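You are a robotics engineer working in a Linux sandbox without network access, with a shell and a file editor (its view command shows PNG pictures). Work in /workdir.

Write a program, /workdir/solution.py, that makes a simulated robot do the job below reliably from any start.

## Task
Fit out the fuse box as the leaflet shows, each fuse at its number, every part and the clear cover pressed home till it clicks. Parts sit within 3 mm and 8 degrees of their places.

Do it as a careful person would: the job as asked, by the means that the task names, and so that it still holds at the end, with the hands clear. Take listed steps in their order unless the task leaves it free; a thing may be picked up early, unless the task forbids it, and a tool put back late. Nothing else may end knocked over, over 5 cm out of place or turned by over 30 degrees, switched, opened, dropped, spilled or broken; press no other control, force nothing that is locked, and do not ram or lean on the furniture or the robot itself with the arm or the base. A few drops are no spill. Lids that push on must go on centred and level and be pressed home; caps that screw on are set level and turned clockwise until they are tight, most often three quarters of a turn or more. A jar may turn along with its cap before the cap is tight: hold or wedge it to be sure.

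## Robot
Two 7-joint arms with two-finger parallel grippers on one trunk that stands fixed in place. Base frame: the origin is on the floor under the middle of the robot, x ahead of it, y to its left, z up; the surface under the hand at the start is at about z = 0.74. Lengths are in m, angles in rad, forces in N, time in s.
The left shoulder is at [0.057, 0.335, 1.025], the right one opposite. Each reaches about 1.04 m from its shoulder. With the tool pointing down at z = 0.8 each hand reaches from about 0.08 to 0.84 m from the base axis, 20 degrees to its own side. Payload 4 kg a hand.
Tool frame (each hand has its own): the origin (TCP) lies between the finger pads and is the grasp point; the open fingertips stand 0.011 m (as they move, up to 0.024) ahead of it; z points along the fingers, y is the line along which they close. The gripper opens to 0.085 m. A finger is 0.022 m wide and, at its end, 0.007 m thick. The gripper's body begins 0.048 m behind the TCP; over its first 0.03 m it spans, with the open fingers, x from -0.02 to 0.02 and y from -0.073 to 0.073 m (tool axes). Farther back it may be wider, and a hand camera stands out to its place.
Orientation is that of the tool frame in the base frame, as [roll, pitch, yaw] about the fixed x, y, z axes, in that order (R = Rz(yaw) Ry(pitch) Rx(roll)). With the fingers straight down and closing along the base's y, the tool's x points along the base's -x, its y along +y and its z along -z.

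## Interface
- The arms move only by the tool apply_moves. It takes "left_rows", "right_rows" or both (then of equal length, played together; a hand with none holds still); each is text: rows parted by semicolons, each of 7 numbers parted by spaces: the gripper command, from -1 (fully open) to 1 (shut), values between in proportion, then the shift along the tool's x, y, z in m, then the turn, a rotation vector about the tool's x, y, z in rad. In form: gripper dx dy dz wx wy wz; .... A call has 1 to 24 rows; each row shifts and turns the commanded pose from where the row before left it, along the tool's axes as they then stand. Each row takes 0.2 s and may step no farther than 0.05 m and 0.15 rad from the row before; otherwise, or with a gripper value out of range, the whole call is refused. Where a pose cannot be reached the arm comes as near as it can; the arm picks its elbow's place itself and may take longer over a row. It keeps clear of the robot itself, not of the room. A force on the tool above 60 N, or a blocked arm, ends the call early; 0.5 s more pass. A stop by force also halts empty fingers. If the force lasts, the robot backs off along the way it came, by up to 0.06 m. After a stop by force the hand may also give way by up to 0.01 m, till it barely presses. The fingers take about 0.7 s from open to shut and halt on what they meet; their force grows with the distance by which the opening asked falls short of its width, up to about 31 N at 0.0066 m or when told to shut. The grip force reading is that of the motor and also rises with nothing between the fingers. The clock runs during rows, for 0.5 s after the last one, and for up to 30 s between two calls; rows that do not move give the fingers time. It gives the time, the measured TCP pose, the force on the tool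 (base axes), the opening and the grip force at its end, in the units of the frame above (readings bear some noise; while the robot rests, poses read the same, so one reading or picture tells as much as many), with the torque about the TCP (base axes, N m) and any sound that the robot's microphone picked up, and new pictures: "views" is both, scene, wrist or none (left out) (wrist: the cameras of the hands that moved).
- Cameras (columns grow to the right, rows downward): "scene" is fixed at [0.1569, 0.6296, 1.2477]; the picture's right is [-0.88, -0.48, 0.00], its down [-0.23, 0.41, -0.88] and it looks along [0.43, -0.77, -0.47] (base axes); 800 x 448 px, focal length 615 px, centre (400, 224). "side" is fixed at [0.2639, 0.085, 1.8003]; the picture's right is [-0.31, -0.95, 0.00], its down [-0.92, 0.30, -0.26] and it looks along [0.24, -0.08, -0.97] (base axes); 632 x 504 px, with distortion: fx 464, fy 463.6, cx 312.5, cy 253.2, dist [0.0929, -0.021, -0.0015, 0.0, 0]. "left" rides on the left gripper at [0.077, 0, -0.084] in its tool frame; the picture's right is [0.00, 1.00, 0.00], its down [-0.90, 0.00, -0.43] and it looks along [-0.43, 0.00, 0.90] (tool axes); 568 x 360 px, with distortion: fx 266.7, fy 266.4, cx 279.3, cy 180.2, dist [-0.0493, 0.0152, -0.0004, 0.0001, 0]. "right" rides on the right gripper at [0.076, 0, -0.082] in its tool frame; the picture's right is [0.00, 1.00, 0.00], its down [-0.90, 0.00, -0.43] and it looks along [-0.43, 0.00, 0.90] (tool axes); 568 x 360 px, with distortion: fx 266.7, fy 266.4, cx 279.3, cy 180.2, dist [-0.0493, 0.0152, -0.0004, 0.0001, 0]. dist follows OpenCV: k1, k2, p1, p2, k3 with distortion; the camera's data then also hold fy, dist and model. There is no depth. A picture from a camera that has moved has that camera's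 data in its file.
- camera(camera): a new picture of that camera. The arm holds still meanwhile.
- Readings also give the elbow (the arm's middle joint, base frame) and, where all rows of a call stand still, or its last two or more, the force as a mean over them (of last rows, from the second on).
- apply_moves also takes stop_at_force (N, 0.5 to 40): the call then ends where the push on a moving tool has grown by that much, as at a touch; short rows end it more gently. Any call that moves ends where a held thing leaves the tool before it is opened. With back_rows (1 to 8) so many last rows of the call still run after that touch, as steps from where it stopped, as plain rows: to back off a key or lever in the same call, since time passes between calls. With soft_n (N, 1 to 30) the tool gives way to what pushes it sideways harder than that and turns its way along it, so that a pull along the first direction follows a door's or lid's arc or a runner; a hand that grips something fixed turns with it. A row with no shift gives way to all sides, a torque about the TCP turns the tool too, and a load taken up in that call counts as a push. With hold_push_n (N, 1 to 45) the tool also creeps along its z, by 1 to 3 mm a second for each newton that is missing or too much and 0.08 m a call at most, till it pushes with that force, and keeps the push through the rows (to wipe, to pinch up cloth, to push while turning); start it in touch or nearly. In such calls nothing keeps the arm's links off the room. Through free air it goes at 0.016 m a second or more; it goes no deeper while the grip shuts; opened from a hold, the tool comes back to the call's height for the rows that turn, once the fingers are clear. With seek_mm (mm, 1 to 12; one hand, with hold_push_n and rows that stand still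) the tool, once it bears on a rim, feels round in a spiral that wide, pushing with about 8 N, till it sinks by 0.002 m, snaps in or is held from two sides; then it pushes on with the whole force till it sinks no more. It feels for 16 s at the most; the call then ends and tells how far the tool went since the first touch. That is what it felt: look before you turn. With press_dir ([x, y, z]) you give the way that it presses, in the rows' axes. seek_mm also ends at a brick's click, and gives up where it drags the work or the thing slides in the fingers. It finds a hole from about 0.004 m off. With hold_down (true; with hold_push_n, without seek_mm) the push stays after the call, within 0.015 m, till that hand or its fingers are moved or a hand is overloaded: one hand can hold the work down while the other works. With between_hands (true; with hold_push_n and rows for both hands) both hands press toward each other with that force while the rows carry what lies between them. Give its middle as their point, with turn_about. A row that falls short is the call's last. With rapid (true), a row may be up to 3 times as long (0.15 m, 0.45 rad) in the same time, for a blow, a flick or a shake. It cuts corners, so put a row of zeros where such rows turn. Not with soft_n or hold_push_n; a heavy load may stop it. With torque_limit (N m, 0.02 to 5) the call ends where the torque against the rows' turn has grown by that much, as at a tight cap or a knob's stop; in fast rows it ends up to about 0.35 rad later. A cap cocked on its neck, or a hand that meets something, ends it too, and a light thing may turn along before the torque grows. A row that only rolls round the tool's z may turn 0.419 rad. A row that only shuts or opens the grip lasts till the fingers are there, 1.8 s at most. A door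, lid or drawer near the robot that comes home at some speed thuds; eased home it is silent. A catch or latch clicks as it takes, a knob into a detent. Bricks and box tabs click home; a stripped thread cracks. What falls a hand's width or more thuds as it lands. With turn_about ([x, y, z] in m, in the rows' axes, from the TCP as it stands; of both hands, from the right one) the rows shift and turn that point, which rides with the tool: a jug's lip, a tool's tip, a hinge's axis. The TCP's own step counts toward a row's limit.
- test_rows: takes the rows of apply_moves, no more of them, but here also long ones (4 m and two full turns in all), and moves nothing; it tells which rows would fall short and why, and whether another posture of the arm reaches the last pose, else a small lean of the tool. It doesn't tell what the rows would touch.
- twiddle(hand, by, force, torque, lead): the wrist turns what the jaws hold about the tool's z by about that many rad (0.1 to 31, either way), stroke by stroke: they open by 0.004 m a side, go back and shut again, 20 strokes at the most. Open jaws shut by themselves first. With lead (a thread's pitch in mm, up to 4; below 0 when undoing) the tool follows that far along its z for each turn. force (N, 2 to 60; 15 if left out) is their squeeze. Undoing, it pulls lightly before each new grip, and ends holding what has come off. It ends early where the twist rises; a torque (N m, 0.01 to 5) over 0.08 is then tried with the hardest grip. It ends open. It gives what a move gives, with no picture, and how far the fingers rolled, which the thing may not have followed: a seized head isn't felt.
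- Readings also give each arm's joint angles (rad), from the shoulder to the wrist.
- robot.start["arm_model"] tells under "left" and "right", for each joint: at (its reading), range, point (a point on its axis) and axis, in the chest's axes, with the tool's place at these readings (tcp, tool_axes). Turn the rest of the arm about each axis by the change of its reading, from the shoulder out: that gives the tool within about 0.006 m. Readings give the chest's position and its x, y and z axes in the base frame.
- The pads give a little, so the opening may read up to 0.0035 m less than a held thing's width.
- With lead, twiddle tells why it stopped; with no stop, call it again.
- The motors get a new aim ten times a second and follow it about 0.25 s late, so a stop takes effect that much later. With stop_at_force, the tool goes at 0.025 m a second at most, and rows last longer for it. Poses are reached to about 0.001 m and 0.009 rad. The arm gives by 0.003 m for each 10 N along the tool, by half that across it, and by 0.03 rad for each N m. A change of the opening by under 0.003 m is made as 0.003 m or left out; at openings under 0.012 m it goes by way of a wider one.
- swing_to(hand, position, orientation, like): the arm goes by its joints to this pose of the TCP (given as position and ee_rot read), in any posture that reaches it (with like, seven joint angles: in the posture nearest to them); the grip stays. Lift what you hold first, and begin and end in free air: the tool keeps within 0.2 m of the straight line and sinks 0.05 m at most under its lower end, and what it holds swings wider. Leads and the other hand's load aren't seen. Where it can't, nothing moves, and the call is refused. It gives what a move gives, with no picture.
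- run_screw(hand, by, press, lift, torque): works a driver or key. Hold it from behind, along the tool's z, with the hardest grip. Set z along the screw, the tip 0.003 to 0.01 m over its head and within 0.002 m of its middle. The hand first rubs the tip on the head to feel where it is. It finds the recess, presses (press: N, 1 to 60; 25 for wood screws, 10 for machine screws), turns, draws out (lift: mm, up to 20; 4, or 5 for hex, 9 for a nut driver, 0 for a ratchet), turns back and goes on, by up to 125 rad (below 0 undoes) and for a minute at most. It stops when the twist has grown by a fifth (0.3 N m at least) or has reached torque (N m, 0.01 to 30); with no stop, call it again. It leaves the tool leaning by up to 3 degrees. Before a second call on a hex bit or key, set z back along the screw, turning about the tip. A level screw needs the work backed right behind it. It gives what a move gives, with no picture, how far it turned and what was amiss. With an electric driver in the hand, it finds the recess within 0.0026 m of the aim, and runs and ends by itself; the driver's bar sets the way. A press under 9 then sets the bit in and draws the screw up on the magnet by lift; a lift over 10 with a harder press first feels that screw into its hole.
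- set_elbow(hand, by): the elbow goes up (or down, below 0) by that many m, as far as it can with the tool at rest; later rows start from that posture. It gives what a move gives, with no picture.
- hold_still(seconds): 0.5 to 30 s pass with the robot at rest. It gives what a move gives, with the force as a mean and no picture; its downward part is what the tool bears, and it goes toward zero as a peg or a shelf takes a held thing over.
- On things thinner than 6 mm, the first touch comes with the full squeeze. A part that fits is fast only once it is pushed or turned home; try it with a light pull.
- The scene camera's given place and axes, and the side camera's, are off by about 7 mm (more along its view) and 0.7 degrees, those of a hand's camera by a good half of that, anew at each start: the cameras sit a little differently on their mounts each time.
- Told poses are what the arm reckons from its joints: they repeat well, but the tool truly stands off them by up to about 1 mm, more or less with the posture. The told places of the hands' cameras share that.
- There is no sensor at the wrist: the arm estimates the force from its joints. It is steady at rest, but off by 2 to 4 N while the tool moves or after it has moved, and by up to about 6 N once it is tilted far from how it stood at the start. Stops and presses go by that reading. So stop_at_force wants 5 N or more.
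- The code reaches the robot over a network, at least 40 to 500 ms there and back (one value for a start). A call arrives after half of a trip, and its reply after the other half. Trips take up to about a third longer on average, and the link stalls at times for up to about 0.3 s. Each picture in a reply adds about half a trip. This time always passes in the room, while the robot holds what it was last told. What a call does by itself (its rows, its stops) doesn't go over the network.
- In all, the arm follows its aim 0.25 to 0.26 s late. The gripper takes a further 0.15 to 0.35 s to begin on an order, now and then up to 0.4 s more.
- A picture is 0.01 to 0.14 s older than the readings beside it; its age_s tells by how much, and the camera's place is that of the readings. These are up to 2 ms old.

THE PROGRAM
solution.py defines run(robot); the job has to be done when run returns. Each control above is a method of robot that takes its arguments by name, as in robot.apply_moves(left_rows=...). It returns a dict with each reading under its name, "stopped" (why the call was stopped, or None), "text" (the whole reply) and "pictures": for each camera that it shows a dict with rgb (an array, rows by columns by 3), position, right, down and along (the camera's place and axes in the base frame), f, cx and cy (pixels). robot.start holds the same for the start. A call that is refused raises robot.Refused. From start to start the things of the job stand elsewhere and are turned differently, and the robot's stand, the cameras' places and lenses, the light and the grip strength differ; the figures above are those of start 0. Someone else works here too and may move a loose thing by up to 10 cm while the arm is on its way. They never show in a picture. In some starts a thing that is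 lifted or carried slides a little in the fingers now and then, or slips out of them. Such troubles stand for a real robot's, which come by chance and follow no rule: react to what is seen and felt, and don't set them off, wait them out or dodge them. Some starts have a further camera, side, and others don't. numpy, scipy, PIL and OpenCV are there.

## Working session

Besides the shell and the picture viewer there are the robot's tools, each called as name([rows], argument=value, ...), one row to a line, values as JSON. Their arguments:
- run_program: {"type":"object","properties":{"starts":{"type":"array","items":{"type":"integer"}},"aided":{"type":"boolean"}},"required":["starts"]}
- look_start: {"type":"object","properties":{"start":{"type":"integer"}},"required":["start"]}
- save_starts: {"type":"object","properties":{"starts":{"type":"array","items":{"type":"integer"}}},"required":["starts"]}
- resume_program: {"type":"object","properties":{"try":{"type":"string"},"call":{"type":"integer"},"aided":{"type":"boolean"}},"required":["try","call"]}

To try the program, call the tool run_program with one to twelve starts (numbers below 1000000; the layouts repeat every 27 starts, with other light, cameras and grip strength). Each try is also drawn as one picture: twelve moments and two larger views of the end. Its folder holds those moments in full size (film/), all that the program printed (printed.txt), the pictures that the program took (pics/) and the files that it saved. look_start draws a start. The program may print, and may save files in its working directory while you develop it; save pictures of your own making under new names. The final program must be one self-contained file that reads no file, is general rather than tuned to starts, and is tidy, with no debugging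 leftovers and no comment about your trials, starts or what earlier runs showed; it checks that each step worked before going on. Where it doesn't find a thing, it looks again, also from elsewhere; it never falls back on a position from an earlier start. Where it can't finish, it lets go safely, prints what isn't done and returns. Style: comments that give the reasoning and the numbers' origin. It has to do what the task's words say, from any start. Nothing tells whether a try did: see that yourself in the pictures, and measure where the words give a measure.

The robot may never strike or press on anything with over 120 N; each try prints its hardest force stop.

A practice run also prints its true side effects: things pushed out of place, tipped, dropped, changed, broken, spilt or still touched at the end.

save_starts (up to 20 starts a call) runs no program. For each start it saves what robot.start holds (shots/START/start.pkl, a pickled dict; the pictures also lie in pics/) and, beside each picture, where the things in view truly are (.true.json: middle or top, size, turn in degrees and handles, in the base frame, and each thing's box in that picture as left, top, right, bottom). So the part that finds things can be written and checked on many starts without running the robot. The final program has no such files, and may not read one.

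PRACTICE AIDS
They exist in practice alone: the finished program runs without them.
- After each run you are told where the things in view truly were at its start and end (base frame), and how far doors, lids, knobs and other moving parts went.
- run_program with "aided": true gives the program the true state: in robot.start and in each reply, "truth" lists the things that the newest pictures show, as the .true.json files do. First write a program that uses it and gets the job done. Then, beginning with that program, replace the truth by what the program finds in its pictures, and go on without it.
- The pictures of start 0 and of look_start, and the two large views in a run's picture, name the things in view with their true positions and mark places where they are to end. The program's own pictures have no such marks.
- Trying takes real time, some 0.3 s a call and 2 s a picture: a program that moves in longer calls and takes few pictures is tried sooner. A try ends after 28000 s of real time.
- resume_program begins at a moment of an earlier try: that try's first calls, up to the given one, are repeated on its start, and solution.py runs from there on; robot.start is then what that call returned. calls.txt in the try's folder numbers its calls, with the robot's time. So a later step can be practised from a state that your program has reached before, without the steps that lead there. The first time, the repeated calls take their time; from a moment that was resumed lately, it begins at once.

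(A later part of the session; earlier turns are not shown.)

```bash
cd /workdir && wc -l src/*.py && cat build.sh && cat src/a_base.py src/b_hand.py
```

```text
  153 src/a_base.py
  242 src/b_hand.py
  218 src/c_see.py
  101 src/d_box.py
  267 src/e_parts.py
  140 src/f_bench.py
  114 src/g_grips.py
  450 src/h_work.py
 1685 total
#!/bin/bash
cd /workdir; cat src/*.py > core.py
import functools
import itertools
import re

import cv2
import numpy as np
from scipy.ndimage import map_coordinates
from scipy.spatial.transform import Rotation

MM = 0.001
DEG = np.pi / 180
X, Y, Z = np.eye(3)


# ---------------------------------------------------------------- geometry

def frame(at=(0, 0, 0), turn=(0, 0, 0)):
    """A 4 x 4 pose from a place and a rotation vector, or many poses from many of them."""
    at, turn = np.broadcast_arrays(np.array(at, float), np.array(turn, float))
    pose = np.tile(np.eye(4), (*at.shape[:-1], 1, 1))
    pose[..., :3, :3] = Rotation.from_rotvec(turn.reshape(-1, 3).copy()).as_matrix().reshape(*at.shape, 3)
    pose[..., :3, 3] = at
    return pose


def inverse(pose):
    return np.linalg.inv(pose)


def place(pose, points):
    return np.asarray(points) @ pose[:3, :3].T + pose[:3, 3]


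def turn_of(pose):
    return Rotation.from_matrix(pose[:3, :3]).as_rotvec()


def shifted(pose, by):
    return frame(by) @ pose


def nudged(pose, step):
    """The pose after a small step in its own axes: three shifts in mm, three turns in mrad."""
    return pose @ frame(step[..., :3] * MM, step[..., 3:] * MM)


def apart(a, b):
    """Distance and angle between two poses."""
    return np.linalg.norm(a[:3, 3] - b[:3, 3]), np.linalg.norm(turn_of(inverse(a) @ b))


def between(a, b, share):
    pose = a @ frame(turn=turn_of(inverse(a) @ b) * share)
    pose[:3, 3] = a[:3, 3] + (b[:3, 3] - a[:3, 3]) * share
    return pose


def unit(vectors):
    return vectors / np.maximum(np.linalg.norm(vectors, axis=-1, keepdims=True), 1e-12)


def grid(*axes):
    """All combinations of the values, one to a row."""
    return np.array(list(itertools.product(*axes)), float)


def compass(count, first=0.0):
    """So many level directions, evenly all round."""
    angles = first + np.arange(count) * 2 * np.pi / count
    return np.c_[np.cos(angles), np.sin(angles), np.zeros(count)]


class Shape:
    """A set of cuboids: the poses of their middles and their half sizes."""

    def __init__(self, poses=(), halves=()):
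        self.poses, self.halves = np.reshape(poses, (-1, 4, 4)), np.reshape(halves, (-1, 3))

    @classmethod
    def spans(cls, *cuboids):
        """From the ranges of x, y and z of each cuboid, in mm."""
        low, high = np.moveaxis(np.sort(cuboids) * MM, -1, 0)
        return cls(frame((low + high) / 2), (high - low) / 2)

    def __add__(self, other):
        return Shape(np.r_[self.poses, other.poses], np.r_[self.halves, other.halves])

    def moved(self, pose):
        """The shape at this pose, or its copies at these poses."""
        poses = np.reshape(pose, (-1, 1, 4, 4))
        return type(self)(poses @ self.poses, np.tile(self.halves, (len(poses), 1)))

    def grown(self, by):
        return type(self)(self.poses, self.halves + by)

    def corners(self):
        local = grid(*[(-1, 1)] * 3) * self.halves[:, None]
        return (local @ self.poses[:, :3, :3].transpose(0, 2, 1) + self.poses[:, None, :3, 3]).reshape(-1, 3)

    def near(self, point, reach):
        """Those cuboids that come within about that reach of the point."""
        local = ((point - self.poses[:, None, :3, 3]) @ self.poses[:, :3, :3])[:, 0]
        keep = (np.abs(local) < self.halves + reach).all(1)
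        return Shape(self.poses[keep], self.halves[keep])

    def depths(self, eye, rays):
        """How far along each ray from the eye each cuboid begins (infinite where the ray misses it)."""
        turns = self.poses[:, :3, :3].transpose(0, 2, 1)
        start = np.float32(turns @ (eye - self.poses[:, :3, 3])[..., None])
        ways = (np.float32(turns).reshape(-1, 3) @ np.float32(rays).T).reshape(len(turns), 3, len(rays))
        enter, leave = self.crossings(start, ways + np.float32(1e-12), np.float32(self.halves[..., None]))
        return np.where((enter < leave) & (leave > 0), enter, np.inf)

    @staticmethod
    def crossings(start, ways, halves):
        middle, half = -start / ways, np.abs(halves / ways)
        return (middle - half).max(1), (middle + half).min(1)

    def hides(self, points, eye):
        """Whether the shape stands between the eye and each point."""
        return (self.depths(eye, points - eye) < 1).any(0)

    def gaps(self, poses, other, far=0.03):
        """For each pose of this shape its gap to the other, up to far; below 0 where they overlap.
        It is the widest gap along the 15 axes that can part two cuboids."""
        own = self.moved(poses)
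        reach, other_reach = ((np.abs(s.poses[:, :3, :3]) @ s.halves[..., None])[..., 0] for s in (own, other))
        offsets = other.poses[:, :3, 3] - own.poses[:, None, :3, 3]
        i, j = np.nonzero((np.abs(offsets) < reach[:, None] + other_reach + far).all(-1))
        back = own.poses[i, :3, :3].transpose(0, 2, 1)
        turn, t = back @ other.poses[j, :3, :3], back @ offsets[i, j][..., None]
        a, b, size = own.halves[i][:, :, None], other.halves[j][:, None], np.abs(turn)
        p, q = [1, 2, 0], [2, 0, 1]
        faces = np.abs(t) - a - (size * b).sum(2, keepdims=True)
        other_faces = np.abs((t * turn).sum(1, keepdims=True)) - b - (size * a).sum(1, keepdims=True)
        edges = (np.abs(t[:, q] * turn[:, p] - t[:, p] * turn[:, q]) - a[:, p] * size[:, q] - a[:, q] * size[:, p]
                 - b[..., p] * size[..., q] - b[..., q] * size[..., p])
        edges = np.where(size < 0.999, edges / np.sqrt(np.maximum(1 - turn ** 2, 1e-6)), -np.inf)
        gaps = np.full(len(own.poses) // len(self.poses), far)
        np.minimum.at(gaps, i // len(self.poses), np.maximum(np.maximum(faces, other_faces), edges).max((1, 2)))
        return gaps


class Can(Shape):
    """Cylinders round the z axes of the cuboids. Only rays tell them from cuboids."""

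    @staticmethod
    def crossings(start, ways, halves):
        enter, leave = Shape.crossings(start[:, 2:], ways[:, 2:], halves[:, 2:])
        speed = (ways[:, :2] ** 2).sum(1)
        middle = -(start[:, :2] * ways[:, :2]).sum(1) / speed
        half = np.sqrt(np.maximum(middle ** 2 - ((start[:, :2] ** 2).sum(1) - halves[:, 0] ** 2) / speed, 0))
        return np.maximum(enter, middle - half), np.minimum(leave, middle + half)


# ---------------------------------------------------------------- the robot

FULL_OPENING = 0.085
ROW_SHIFT, ROW_TURN = 0.048, 0.148      # just inside the limits of one row
WRIST_TO_TCP, ARM_REACH = 0.3095, (0.30, 0.722)      # from the arm model; the reach is shoulder to wrist
CAMERA = frame((0.0765, 0, -0.083), -Y * 25.5 * DEG)     # in the tool frame; its z is the line of sight
PAD_HALF_WIDTH = 0.011
NO_PART = 2 * MM        # no part is this thin, wherever it is held
# Pressing down, the arm gives by 0.6 mm for each newton, and also yields away from its shoulder by
# 0.27 of that. A push that is steered as much toward the shoulder puts no side load on the part.
GIVE, STEER = 0.6 * MM, 0.27


def pointing_down(at, yaw=0.0, lean=0.0):
    """A tool pose. Yaw 0 has the camera on the robot's side; a lean above 0 tips the hand toward
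    its camera, so that the camera sinks."""
    return frame(at, Z * yaw) @ frame(turn=Y * (np.pi - lean))


def looking_at(target, distance, yaw, lean):
    """The tool pose whose camera has the target in the middle of its picture."""
    tool = pointing_down((0, 0, 0), yaw, lean)
    return shifted(tool, target - place(tool @ CAMERA, Z * distance))


def tip_reach(opening):
    """How far the fingertips stand ahead of the TCP. Each finger rides on a 57.5 mm link, which
    gives the 11 mm (open) and 24 mm (shut) of the data sheet."""
    return np.sqrt(0.0575 ** 2 - (opening / 2 - 0.0056) ** 2) - 0.033


def finger_shape(opening, narrowest=None):
    """The room that the fingers take between two openings, measured in pictures from the other hand."""
    narrowest = opening if narrowest is None else narrowest
    inner, outer, tip = narrowest / 2 / MM, opening / 2 / MM, tip_reach(narrowest) / MM
    links = [(11, 0, 7.5, -38, 0), (8, 7, 13, -38, -5), (14, 0, 14, -55, -28), (18, 0, 34, -65, -40)]
    return Shape.spans(*[((-x, x), (side * (inner + y0), side * (outer + y1)), (tip + z0, tip + z1))
                         for x, y0, y1, z0, z1 in links for side in (-1, 1)],
                       *[((-20, 20), (side * inner, side * 75), (-95, tip - 62)) for side in (-1, 1)])


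HAND_BODY = Shape.spans(((-20, 20), (-42, 42), (-100, -48)),        # palm
                        ((-38, 38), (-38, 38), (-310, -98)),        # wrist
                        ((-57, -30), (-18, 18), (-120, -79)),       # plug
                        ((38, 82), (-46, 46), (-163, -138)),        # the arm's own sensor head
                        ((61, 99), (-20, 20), (-117, -83)))         # camera


def sweep(a, b, long_way=False):
    """Poses a row apart from a to b: the TCP goes straight while the tool tips over and rolls."""
    axis = np.cross(a[:3, 2], b[:3, 2])
    tip = unit(axis) * np.arctan2(np.linalg.norm(axis), a[:3, 2] @ b[:3, 2])
    roll = turn_of(inverse(frame(turn=tip) @ a) @ b)[2]
    roll -= long_way * np.copysign(2 * np.pi, roll)
    count = int(max(np.hypot(roll, np.linalg.norm(tip)) / ROW_TURN, apart(a, b)[0] / ROW_SHIFT) * 1.01) + 1
    shares = np.arange(1, count + 1)[:, None] / count
    poses = frame(turn=tip * shares) @ a @ frame(turn=Z * roll * shares)
    poses[:, :3, 3] = a[:3, 3] + (b[:3, 3] - a[:3, 3]) * shares
    return list(poses)


class Setback(Exception):
    """A step did not work out and has to start over. Where a part was lost, its kind and place are given."""

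    def __init__(self, message, lost=None):
        super().__init__(message)
        self.lost = lost


class Hand:
    """One arm with its gripper and camera."""

    def __init__(self, robot, name):
        self.robot, self.name = robot, name
        self.side = 1 if name == "left" else -1
        self.shoulder = np.array([0.057, 0.335 * self.side, 1.025])
        self.rest = pointing_down((0.42, 0.5 * self.side, 1.0), -135 * DEG)      # clear of the other arm's work
        self.easy = [0.4 * -self.side, 0.35, 0, 1.7, 0, 1.1, 0]     # elbow up, each joint far from its stops
        self.bias = np.zeros(3)         # by how much this arm's reckoning differs from the right one's
        self.mount = np.zeros(6)        # the camera's true pose against its told one
        self.asked = FULL_OPENING
        self.kind, self.held = None, None       # what it holds, and the pose of that in the tool frame
        self.taken_at = None            # the tool's pose when it took hold of that
        self.clicked = False            # a catch was heard to take, and not heard to let go since
        self.lead = np.zeros(3)         # how far a push has left the commanded pose ahead of the true one
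        self.read(robot.start)

    def read(self, reply):
        self.reply = reply
        self.pose = frame(reply[self.name + "_position"] - self.bias,
                          Rotation.from_euler("xyz", reply[self.name + "_ee_rot"]).as_rotvec())
        self.opening, self.elbow = reply[self.name + "_gripper_width"], reply[self.name + "_elbow"][2]
        for sound in re.findall(r"snap|pop", " ".join(re.findall(r"heard:.*", reply["text"]))):
            self.clicked = sound == "snap"

    def order(self, control, **arguments):
        """Calls one of the robot's controls, and sees whether the hand still holds what it held."""
        try:
            self.read(getattr(self.robot, control)(**arguments))
        except self.robot.Refused as refusal:
            raise Setback(f"the {self.name} arm refused: {refusal}") from refusal
        if self.kind and (self.opening < NO_PART or "left the tool" in str(self.reply["stopped"])):
            lost, self.kind, self.held = (self.kind, self.pose[:3, 3]), None, None
            raise Setback("it slipped out of the fingers", lost)

    def shape(self):
        if self.kind:
            return finger_shape(self.opening) + HAND_BODY + self.kind.shape.moved(self.held)
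        return finger_shape(max(self.opening, self.asked), min(self.opening, self.asked)) + HAND_BODY

    def in_reach(self, poses, margin=0.0):
        span = np.linalg.norm(poses[..., :3, 3] - poses[..., :3, 2] * WRIST_TO_TCP - self.shoulder, axis=-1)
        return (ARM_REACH[0] + margin < span) & (span < ARM_REACH[1] - margin)

    def rows(self, poses):
        """The rows that lead from the measured pose through these poses."""
        grip = np.clip(1 - 2 * self.asked / FULL_OPENING, -1, 1)
        steps = inverse(np.array([self.pose, *poses[:-1]])) @ poses
        return [" ".join(f"{value:.6f}" for value in (grip, *step[:3, 3], *turn_of(step))) for step in steps]

    def move(self, *goals, opening=None, step=ROW_SHIFT, **options):
        """Goes through the goals in straight lines. Gives False where a touch that was asked for ended it."""
        self.asked = self.asked if opening is None else min(opening, FULL_OPENING)
        poses = [self.pose]
        for goal in goals or [self.pose]:
            last = poses[-1]
            count = int(max(np.divide(apart(last, goal), (step, ROW_TURN)))) + 1
            poses += [between(last, goal, (k + 1) / count) for k in range(count)]
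        rows = self.rows(poses[1:])
        for first in range(0, len(rows), 24):
            self.order("apply_moves", **{self.name + "_rows": "; ".join(rows[first:first + 24])}, **options)
            if self.reply["stopped"]:
                self.lead = np.zeros(3)
                if not options:
                    raise Setback(f"the {self.name} arm stopped: {self.reply['stopped']}")
                return False
        return True

    def rise(self, by):
        """Goes straight up. After a push, the commanded pose first comes back to the true one."""
        eased, self.lead = shifted(self.pose, -self.lead), np.zeros(3)
        self.move(eased, shifted(eased, Z * by))

    def let_go(self, rise):
        self.kind = self.held = None
        self.move(opening=self.opening + 2 * 4 * MM)
        self.rise(rise)

    def draw_up(self, by):
        """Lifts what it holds. A part that is wedged in is rocked and pulled, as hard as the grip bears."""
        bottom = self.pose[2, 3]
        if not self.move(shifted(self.pose, Z * 0.012), stop_at_force=14):
            for force in (20, 28, 35):
                rocking = [self.pose @ frame(X * MM * aside) for aside in (3, 6, 3, -3, -6, -3) * 2]
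                self.move(*rocking, self.pose, hold_push_n=force, press_dir=self.pose[2, :3].tolist())
                if self.pose[2, 3] > bottom + 0.012:
                    break
            else:
                self.let_go(by)
                raise Setback("it is wedged in")
        self.rise(max(0, bottom + by - self.pose[2, 3]))

    def touch_down(self, tool, *on_the_way, farther=5 * MM):
        """Sinks to the pose and a little farther, till the fingertips or what they hold meet something:
        a touch gives the height more exactly than the arm's reckoning does. Gives whether it got that low."""
        for _ in range(3):      # friction in the joints may pass for a touch
            self.move(*on_the_way, shifted(tool, -Z * farther), step=2 * MM, stop_at_force=6)
            if self.pose[2, 3] < tool[2, 3] + 2 * MM:
                break
        return self.pose[2, 3] < tool[2, 3] + 3.5 * MM

    def push(self, force, *goals, steer=STEER):
        """Presses down with this force, on the spot or along the goals."""
        way = unit(-Z + steer * unit((self.shoulder - self.pose[:3, 3]) * (1, 1, 0)))
        self.lead = way * force * GIVE
        self.move(*(goals or [self.pose] * 6), step=2.5 * MM, hold_push_n=force,
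                  press_dir=(way @ self.pose[:3, :3]).tolist())

    def can_follow(self, path):
        """Asks the robot whether its joints allow the path."""
        picks = np.unique(np.linspace(0, len(path) - 1, 24).round().astype(int))
        rows = "; ".join(self.rows([path[k] for k in picks]))
        return "every row is in reach" in self.robot.test_rows(**{self.name + "_rows": rows})["text"]

    def paths(self, goal, obstacles):
        """Ways to the goal that clear the obstacles, for either way of rolling the lowest one."""
        shape = self.shape()
        # The arm lags and cuts corners, so it gets 20 mm of room wherever its ends have as much.
        room = shape.gaps([self.pose, goal], obstacles, 0.021).min() - MM
        for long_way in (False, True):
            for height in (0, 0.83, 0.87, 0.93, 1.0):
                up, over = (shifted(pose, Z * max(0, height - pose[2, 3])) for pose in (self.pose, goal))
                rise = sweep(self.pose, up) if height > self.pose[2, 3] else []
                sink = sweep(over, goal) if height > goal[2, 3] else []
                path = rise + sweep(up, over, long_way) + sink
                if shape.gaps(path, obstacles, 0.021).min() >= room:
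                    yield path
                    break

    def follow(self, path):
        """Goes along the path with the elbow kept up: left to itself, the arm may swing it down onto the
        table, which it meets at a height of 0.86 m. Gives False where the joints don't allow that."""
        while True:
            if self.elbow < 1.15:
                self.order("set_elbow", hand=self.name, by=0.3)
            rows = int((self.elbow - 0.88) / 0.045)     # a row takes the elbow down by no more than that
            if rows < 2 or not path:
                return rows >= 2
            self.move(*path[:rows])
            path = path[rows:]

    def reach(self, goal, obstacles, then=()):
        """Takes the first clear path that the joints allow, with the poses that are to follow it.
        Gives whether the hand arrived."""
        if not self.in_reach(np.array([goal, *then])).all():
            return False
        path = next((path for path in self.paths(goal, obstacles) if self.can_follow([*path, *then])), None)
        if path is not None and not self.follow(path):
            self.untwist()
        return path is not None and self.at(goal)

    def at(self, goal):
        distance, angle = apart(self.pose, goal)
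        return distance < 0.012 and angle < 0.06

    def untwist(self):
        """Swings to its resting place in an easy posture, from a height that clears all on the table."""
        if not self.at(self.rest):
            self.move(shifted(self.pose, (-0.05, 0, max(0, 0.97 - self.pose[2, 3]))))
        self.order("swing_to", hand=self.name, position=self.rest[:3, 3].tolist(), like=self.easy,
                   orientation=Rotation.from_matrix(self.rest[:3, :3]).as_euler("xyz").tolist())

    def park(self, obstacles):
        """Goes to its resting place, and untwists the arm where that has wound itself up."""
        there = self.at(self.rest) or self.reach(self.rest, obstacles)
        if not there or np.abs(np.subtract(self.reply[self.name + "_joint angles"], self.easy)).max() > 1.2:
            self.untwist()

    def look(self):
        return View(self.robot.camera(camera=self.name)["pictures"][self.name], self)
```

```bash
cd /workdir && cat src/c_see.py src/d_box.py
```

```text
# ---------------------------------------------------------------- pictures

# Each material as a line from shade to glint in log(R/G), log(B/G) and log brightness, all taken
# against the table's wood in the same picture, which cancels the camera's colour cast.
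MATERIALS = {
    "wood": [(0.03, -0.03, -0.9), (0, 0, -0.3), (-0.06, 0.09, -0.3), (0, 0, 0), (0.02, -0.07, 0.25), (-0.03, 0, 0.65)],
    "black": [(-0.02, 0.08, -1.9), (-0.09, 0.17, -1.35), (-0.23, 0.38, -1.6), (-0.23, 0.38, -0.5)],
    "grey": [(-0.16, 0.25, -0.38), (-0.2, 0.3, -0.3), (-0.23, 0.35, 0.25)],
    "white": [(-0.22, 0.33, 0.45), (-0.22, 0.35, 1.1)],
    "green": [(-1.3, -0.55, -0.9), (-0.9, -0.25, -0.2), (-0.5, 0.1, 0.4)],
    "blue": [(-1.1, 1.05, -0.7), (-0.8, 1.0, -0.1), (-0.38, 0.65, 0.6)],
    "purple": [(0.3, 0.9, -0.7), (0.38, 1.2, 0.1), (0, 0.66, 0.55)],
    "red": [(1.3, 0.25, -0.7), (0.9, 0.36, -0.15), (0.15, 0.36, 0.45)],
    "brown": [(0.27, -0.14, -0.7), (0.22, -0.04, -0.3), (0.14, 0.14, 0)],
    "orange": [(0.32, -0.75, -0.3), (0.24, -0.4, 0.15), (0.15, -0.1, 0.4), (0, 0.2, 0.67)],
    "yellow": [(-0.1, -1.8, -0.5), (-0.11, -1.1, 0.15), (-0.13, -0.35, 0.6), (-0.16, -0.1, 0.8)]}
NEUTRAL = dict(black=1, grey=1, white=1)
METAL = NEUTRAL | dict(wood=0.25)       # bright pins often mirror the wood


class View:
    """A picture from a hand's camera, with the lens and the pose that belong to it."""

    def __init__(self, picture, hand):
        self.rgb = np.uint8(picture["rgb"])
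        self.size = np.array(self.rgb.shape[1::-1])
        self.focal = np.array([picture["f"], picture.get("fy", picture["f"])])
        self.centre = np.array([picture["cx"], picture["cy"]])
        self.dist = np.array(picture.get("dist", np.zeros(5)), float)
        axes = np.transpose([picture["right"], picture["down"], picture["along"]])
        self.told = frame(picture["position"] - hand.bias, Rotation.from_matrix(axes).as_rotvec())
        self.hand, self.tool = hand, hand.pose
        self.fingers = finger_shape(hand.opening).grown(0.7 * MM).moved(hand.pose)
        self.slack = np.zeros(6)    # how far the arm truly stood off its told pose

    @property
    def pose(self):
        return nudged(nudged(self.told, self.hand.mount), self.slack)

    @property
    def eye(self):
        return self.pose[:3, 3]

    def pixels(self, points):
        local = place(inverse(self.pose), points)
        # Points behind the camera or far out of view are kept out of the picture.
        flat = np.clip(local[..., :2] / np.maximum(local[..., 2:], 1e-6), -2, 2)
        x, y = flat[..., 0], flat[..., 1]
        k1, k2, p1, p2, k3 = self.dist
        r2 = x * x + y * y
        swell = 1 + r2 * (k1 + r2 * (k2 + r2 * k3))
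        bent = np.stack([x * swell + 2 * p1 * x * y + p2 * (r2 + 2 * x * x),
                         y * swell + 2 * p2 * x * y + p1 * (r2 + 2 * y * y)], -1)
        return bent * self.focal + self.centre

    def rays(self, pixels):
        flat = (np.reshape(pixels, (-1, 1, 2)) - self.centre) / self.focal
        flat = cv2.undistortPoints(flat, np.eye(3), self.dist).reshape(-1, 2)
        return np.c_[flat, np.ones(len(flat))] @ self.pose[:3, :3].T

    def on_level(self, pixels, z):
        """Where the rays of these pixels meet the level plane at height z."""
        rays = self.rays(pixels)
        return self.eye + rays * ((z - self.eye[2]) / np.minimum(rays[:, 2:], -1e-3))

    def sees(self, points, screen=Shape(), border=6):
        """Whether each point is in the picture and hidden neither by this hand nor by the screen."""
        pixels = self.pixels(points)
        inside = ((pixels > border) & (pixels < self.size - 1 - border)).all(-1)
        return inside & ~(self.fingers + screen).hides(points, self.eye)

    def faces(self, point):
        """Whether the point is in the picture, near and seen from above: within 0.5 m and 55 degrees."""
        ray, pixel = self.eye - point, self.pixels(point)
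        return ((pixel > 8) & (pixel < self.size - 8)).all() and np.linalg.norm(ray) < min(0.5, ray[2] / 0.57)

    def rating(self, point):
        """Less is better: the point's distance, and more for each of its neighbours that is out of sight."""
        return np.linalg.norm(self.eye - point) + (~self.sees(point + grid(*[(-0.015, 0.015)] * 2, [0]))).sum() * 0.1

    def colours(self, pixels):
        rows, columns = pixels[..., 1], pixels[..., 0]
        return np.stack([map_coordinates(self.rgb[..., k], [rows, columns], float, order=1, mode="nearest")
                         for k in range(3)], -1)

    def plan(self, image, pose, xs, ys):
        """An image as it falls on the x-y plane of a pose: a row for each x, a column for each y."""
        points = np.stack(np.meshgrid(xs, ys, 0, indexing="ij"), -1)[:, :, 0]
        return cv2.remap(image, np.float32(self.pixels(place(pose, points))), None, cv2.INTER_LINEAR,
                         borderMode=cv2.BORDER_REPLICATE)

    def materials(self):
        """For each material, how likely each pixel shows it, from 0 to 255."""
        red, green, blue = np.moveaxis(np.log(cv2.GaussianBlur(np.float32(self.rgb), (0, 0), 0.6) + 3), -1, 0)
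        tones = np.stack([red - green, blue - green, (red + green + blue) / 3], -1).reshape(-1, 3)
        wood = np.float32([0.24, -0.38, 4.45])      # as an uncast camera shows it
        like_wood = (np.abs(tones - wood) < (0.14, 0.18, 0.6)).all(1)
        wood = np.median(tones[like_wood], 0) if like_wood.mean() > 0.03 else wood
        weights = np.float32([1, 0.75, 0.3])        # shading changes brightness most and red least
        tones, gaps = (tones - wood) * weights, []
        for knots in MATERIALS.values():
            knots, gap = np.float32(knots) * weights, np.inf
            for a, b in zip(knots, knots[1:]):
                off = tones - a
                share = np.clip(off @ (b - a) / ((b - a) @ (b - a)), 0, 1)
                off -= share[:, None] * (b - a)
                gap = np.minimum(gap, np.einsum("ij,ij->i", off, off))
            gaps.append(np.sqrt(gap))
        likes = np.exp((np.min(gaps, 0) - gaps) / 0.03)
        return dict(zip(MATERIALS, np.uint8(255 * likes / likes.sum(0)).reshape(-1, *red.shape)))

    def shows(self, colours):
        """How well each pixel suits these materials, each of which has a weight up to 1."""
        return sum(self.materials[name] * np.float32(weight / 255) for name, weight in colours.items())


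class Edges:
    """Points on a model's edges, each with the edge's direction, the way out of the model, and
    whether it is brighter (1) or darker (-1) inside than outside (0: not known)."""

    def __init__(self, table):
        self.table = np.reshape(table, (-1, 10))
        self.points, self.along, self.out = self.table[:, :3], self.table[:, 3:6], self.table[:, 6:9]
        self.sign = self.table[:, 9]

    @staticmethod
    def line(a, b, out, sign=0, pitch=1.5 * MM):
        # The last 0.8 mm at each end are left out, since the blur rounds the corners.
        length = np.linalg.norm(b - a)
        count = int(np.clip((length - 1.6 * MM) / pitch + 1, 1, 24))
        along = (b - a) / length
        steps = ((np.arange(count) + 0.5) / count - 0.5) * max(length - 1.6 * MM, 0)
        return [np.r_[(a + b) / 2 + along * step, along, out, sign] for step in steps]

    @classmethod
    def rim(cls, x, y, z, half_x, half_y, sign):
        """A level rectangle, in mm."""
        middle, rows = np.array([x, y, z]) * MM, []
        for out, reach, along in ((X, half_x, Y * half_y), (Y, half_y, X * half_x)):
            for side in (-1, 1):
                at = middle + side * out * reach * MM
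                rows += cls.line(at - along * MM, at + along * MM, side * out, sign, 3 * MM)
        return rows

    def only(self, keep):
        return Edges(self.table[keep])

    def in_picture(self, view, pose):
        """Pixel and outward normal of each point."""
        pixels, ahead, outside = view.pixels(place(pose, [self.points, self.points + self.along * MM,
                                                          self.points + self.out * MM]))
        normals = unit(ahead - pixels)[:, ::-1] * (-1, 1)
        return pixels, normals * np.where(((outside - pixels) * normals).sum(1) < 0, -1, 1)[:, None]


def steps_across(view, pixels, normals, sign, offsets):
    """How sharply the colour changes across each edge point, at these offsets (pixels) from it."""
    spots = pixels[:, None] + normals[:, None] * offsets[:, None]
    across = normals[:, None] * 0.75
    along = across[..., ::-1] * (-1, 1)
    change = sum(view.colours(spots - across + k * along) - view.colours(spots + across + k * along)
                 for k in (-1, 0, 1)) / 3
    grey = change.mean(-1)
    # Hue counts double where the sign isn't known: shadows change the brightness alone.
    either = np.sqrt(grey ** 2 + 4 * change.var(-1))
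    return np.where(sign[:, None] == 0, either, grey * sign[:, None])


def snap(view, pose, edges, reach):
    """Moves each edge point to the sharpest step within reach (pixels). Gives the points, the
    pixels found, their normals and a weight that is 0 where no step shows."""
    pixels, normals = edges.in_picture(view, pose)
    offsets = np.arange(-reach, reach + 0.01, 0.25)
    steps = steps_across(view, pixels, normals, edges.sign, offsets)
    steps = cv2.GaussianBlur(steps, (9, 1), 2, borderType=cv2.BORDER_REPLICATE) if len(steps) else steps
    peaks = (steps[:, 1:-1] >= steps[:, :-2]) & (steps[:, 1:-1] > steps[:, 2:])
    liked = peaks * steps[:, 1:-1] * np.exp(-0.5 * (offsets[1:-1] / reach) ** 2)
    best, rows = liked.argmax(1) + 1, np.arange(len(steps))
    before, top, after = (steps[rows, best + k] for k in (-1, 0, 1))
    fine = np.clip(0.5 * (before - after) / np.minimum(before - 2 * top + after, -1e-6), -1, 1)
    weight = np.clip((top - 2) / 8, 0, 1) * (liked.max(1) > 0)      # grain is about 2 grey levels
    return edges.points, pixels + normals * (offsets[best] + 0.25 * fine)[:, None], normals, weight


def adjust(sightings, unknowns, spreads, reaches):
    """Fits the unknowns (arrays, changed in place) to the edges in the pictures.

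    sightings() lists (view, function that gives the model's pose, edges). Each unknown is drawn
    toward 0 by its spread. Gives, for each sighting, the share of its edge points that fit."""
    spreads = np.concatenate(spreads).astype(float)
    slots = [(array, k) for array in unknowns for k in range(len(array))]
    for reach in reaches:
        found = [(view, pose, snap(view, pose(), edges, reach)) for view, pose, edges in sightings()]
        weight = np.concatenate([marks[3] for _, _, marks in found])

        def misses():
            return np.concatenate([((view.pixels(place(pose(), points)) - pixels) * normals).sum(1)
                                   for view, pose, (points, pixels, normals, _) in found])

        miss, slope = misses(), []
        for array, k in slots:
            array[k] += 0.01
            slope.append((misses() - miss) / 0.01)
            array[k] -= 0.01
        slope, now, step = np.transpose(slope), np.concatenate(unknowns), np.zeros(len(slots))
        for width in reach / np.array([2, 3, 4, 5]):
            # Neighbouring points err together, so each counts as good to one pixel only.
            trust = weight / (1 + ((miss + slope @ step) / width) ** 2)
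            step = -np.linalg.solve(slope.T @ (slope * trust[:, None]) + np.diag(spreads ** -2),
                                    slope.T @ (trust * miss) + now / spreads ** 2)
        for (array, k), change in zip(slots, step):
            array[k] += change
    good = (np.abs(misses()) < 0.7) & (weight > 0.2)
    ends = np.cumsum([len(marks[3]) for _, _, marks in found])
    return [part.mean() if len(part) else 0.0 for part in np.split(good, ends[:-1])]


# ---------------------------------------------------------------- the fuse box

# Sizes in mm, measured in close pictures. The box's frame has its origin in the middle of the top
# of the fuse block, x toward the relays and y toward the 30 A end.
TABLE, BOX_HEIGHT = 0.74, 31 * MM
SLACK = [0.4, 0.4, 0.4, 1, 1, 1]
FUSE_SLOTS = [(0, 56 - 16 * k, 0) for k in range(8)]
RELAY_SOCKETS = [(68, 56 - 36 * k, 6) for k in range(4)]
FLASHER_SLOT, IGNITER_SOCKET, DIODE_SLOT = (68, -94, 2), (36, -146, 5), (0, -98, 0)
PLATE = Shape.spans(((-39, 111), (-192, 108), (-31, -21)))
# Each socket: the middle of its top, and the half sizes of its outside and of its hole.
SOCKETS = ([((0, 0, 0), (12.35, 64.35), None)] + [(at, None, (8.5, 1.7)) for at in FUSE_SLOTS]
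           + [(at, (14.65, 10.9), (12.0, 8.35)) for at in RELAY_SOCKETS]
           + [(FLASHER_SLOT, (15.35, 15.35), (9.9, 1.65)), (IGNITER_SOCKET, (21.3, 12.3), (15.9, 7.3)),
              (DIODE_SLOT, (12.35, 8.3), (8.5, 1.7))])
BOX_EDGES = Edges([row for at, *halves in SOCKETS for half, sign in zip(halves, (1, -1)) if half
                   for row in Edges.rim(*at, *half, sign)])


def spot_box(view, near=None):
    """How well the box's pattern of grey sockets on black shows in the picture, and at what pose."""
    pitch = 1.5
    xs, ys = np.arange(-16, 90, pitch), np.arange(-165, 75, pitch)
    pattern = np.zeros((len(xs), len(ys)), np.float32)
    for (x, y, _), *halves in SOCKETS:
        for half, shade in zip(halves, (1, 0)):
            if half:
                pattern[np.ix_(np.abs(xs - x) < half[0], np.abs(ys - y) < half[1])] = shade
    if near is None:
        near, margin, yaws = frame(view.on_level(view.centre, TABLE + BOX_HEIGHT)[0]), 180, np.arange(-12, 13, 3)
    else:
        margin, yaws = 36, (-1.5, 0, 1.5)
    rows, columns = (np.arange(span[0] - margin, span[-1] + margin, pitch) * MM for span in (xs, ys))
    finds = []
    # Several heights are tried, since the camera may sit 15 mm off along its line of sight.
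    for yaw, rise in grid(yaws, np.arange(-16, 25, 8)):
        plane = near @ frame(Z * rise * MM, Z * yaw * DEG)
        grey = np.log(view.plan(np.float32(view.rgb.min(-1)), plane, rows, columns) + 8)
        _, match, _, (column, row) = cv2.minMaxLoc(cv2.matchTemplate(grey, pattern, cv2.TM_CCOEFF_NORMED))
        finds.append((match, plane @ frame(np.array([row * pitch - margin, column * pitch - margin, -3]) * MM)))
    return max(finds, key=lambda find: find[0])


def box_edges(view, pose, screen=Shape()):
    return BOX_EDGES.only(view.sees(place(pose, BOX_EDGES.points), screen))


def calibrate(hand, views, rough):
    """Finds the box's pose and the camera's true place on the hand from views all round the box.
    Gives the box's pose, or None where too few views fitted."""
    step, good = np.zeros(6), []
    for view in views:
        # Each view is first made to fit by itself; what all have in common then goes to the mount.
        error = inverse(view.pose) @ rough @ inverse(spot_box(view, rough)[1]) @ view.pose
        view.slack[:] = np.r_[error[:3, 3], turn_of(error)] / MM
        share, = adjust(lambda: [(view, lambda: rough, box_edges(view, rough))], [view.slack], [[30] * 6],
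                        (5, 4, 3, 2, 1.5))
        if share > 0.6:
            good.append(view)
    if len(good) < 4:
        return None
    adjust(lambda: [(view, lambda: nudged(rough, step), box_edges(view, rough)) for view in good],
           [hand.mount, step, *[view.slack for view in good]],
           [[5, 5, 8, 10, 10, 10], [30, 30, 1, 1, 1, 50], *[SLACK] * len(good)], (1.5, 1.5, 1.5))
    return nudged(rough, step)


def rod(a, b, radius):
    """A round rod from a to b, in mm, as two crossed bars."""
    a, b = np.array([a, b]) * MM
    along = unit(b - a)
    across, pose = unit(np.cross(Z, along)), frame((a + b) / 2)
    pose[:3, :3] = np.transpose([along, across, np.cross(along, across)])
    half = np.linalg.norm(b - a) / 2 + 3 * MM
    return Shape([pose] * 2, [(half, radius * MM, radius * MM / 2), (half, radius * MM / 2, radius * MM)])


# What is bolted down round the box: four wooden racks (x, half width, y from and to, top), their
# feet and bolts, and the cable.
RACK_SPANS = [(-19, 16, 168, 328, -17), (81, 16, 168, 328, -17), (-19, 18, -452, -272, -16), (81, 22, -452, -272, -13.5)]
RACKS = Shape.spans(*[((x - half, x + half), (a - foot, b + foot), (-31, -27.5 if foot else top))
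                      for x, half, a, b, top in RACK_SPANS for foot in (0, 20)])
BOLTS = Shape.spans(*[((x - 6, x + 6), (y - 6, y + 6), (-31, -23))
                      for x, _, a, b, _ in RACK_SPANS for y in (a - 10, b + 10)],
                    *[((x - 6, x + 6), (y - 6, y + 6), (-21, -16.5)) for x in (-28, 100) for y in (-181, 97)])
CABLE_PATH = [(67, -164, -14), (67, -198, -14), (80, -209, -17), (100, -217, -23), (139, -217, -24)]
GROMMET = Shape.spans(((-13.5, 13.5), (-5.6, 5.6), (0, 4))).moved(
    frame(np.array([139, -217, -31]) * MM, np.outer((0, 45, 90, 135), Z * DEG)))      # a disc, as an octagon
CABLE = sum((rod(a, b, 6.5) for a, b in zip(CABLE_PATH, CABLE_PATH[1:])), GROMMET)
CASE = Shape.spans(((-32, 104), (-164, 80), (-21, -8)))
BLOCKS = Shape.spans(*[((x - half[0], x + half[0]), (y - half[1], y + half[1]), (-8, z))
                       for (x, y, z), half, _ in SOCKETS if half])
TABLE_TOP = Shape.spans(((-400, 600), (-900, 900), (-90, -31)))
HARDWARE = PLATE + CASE + BLOCKS + BOLTS + CABLE
# The colours that the box itself shows: the case, what is on it, and the plate's rim round it.
LABELS = Shape.spans(*[((x - 4, x + 4), ys, (-9, -8)) for x, ys in ((-23, (-111, 62)), (45, (-106, 71)), (4, (-155, -137)))])
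RIM = Shape.spans(*[(xs, (-192, 108), (-31, -21)) for xs in ((-39, -32), (104, 111))],
                  *[((-39, 111), ys, (-31, -21)) for ys in ((-192, -164), (80, 108))])
BOX_LOOKS = [(CASE, ["black"]), (BLOCKS + LABELS + BOLTS + CABLE, NEUTRAL), (RIM, ["blue", "black", "grey"])]
```

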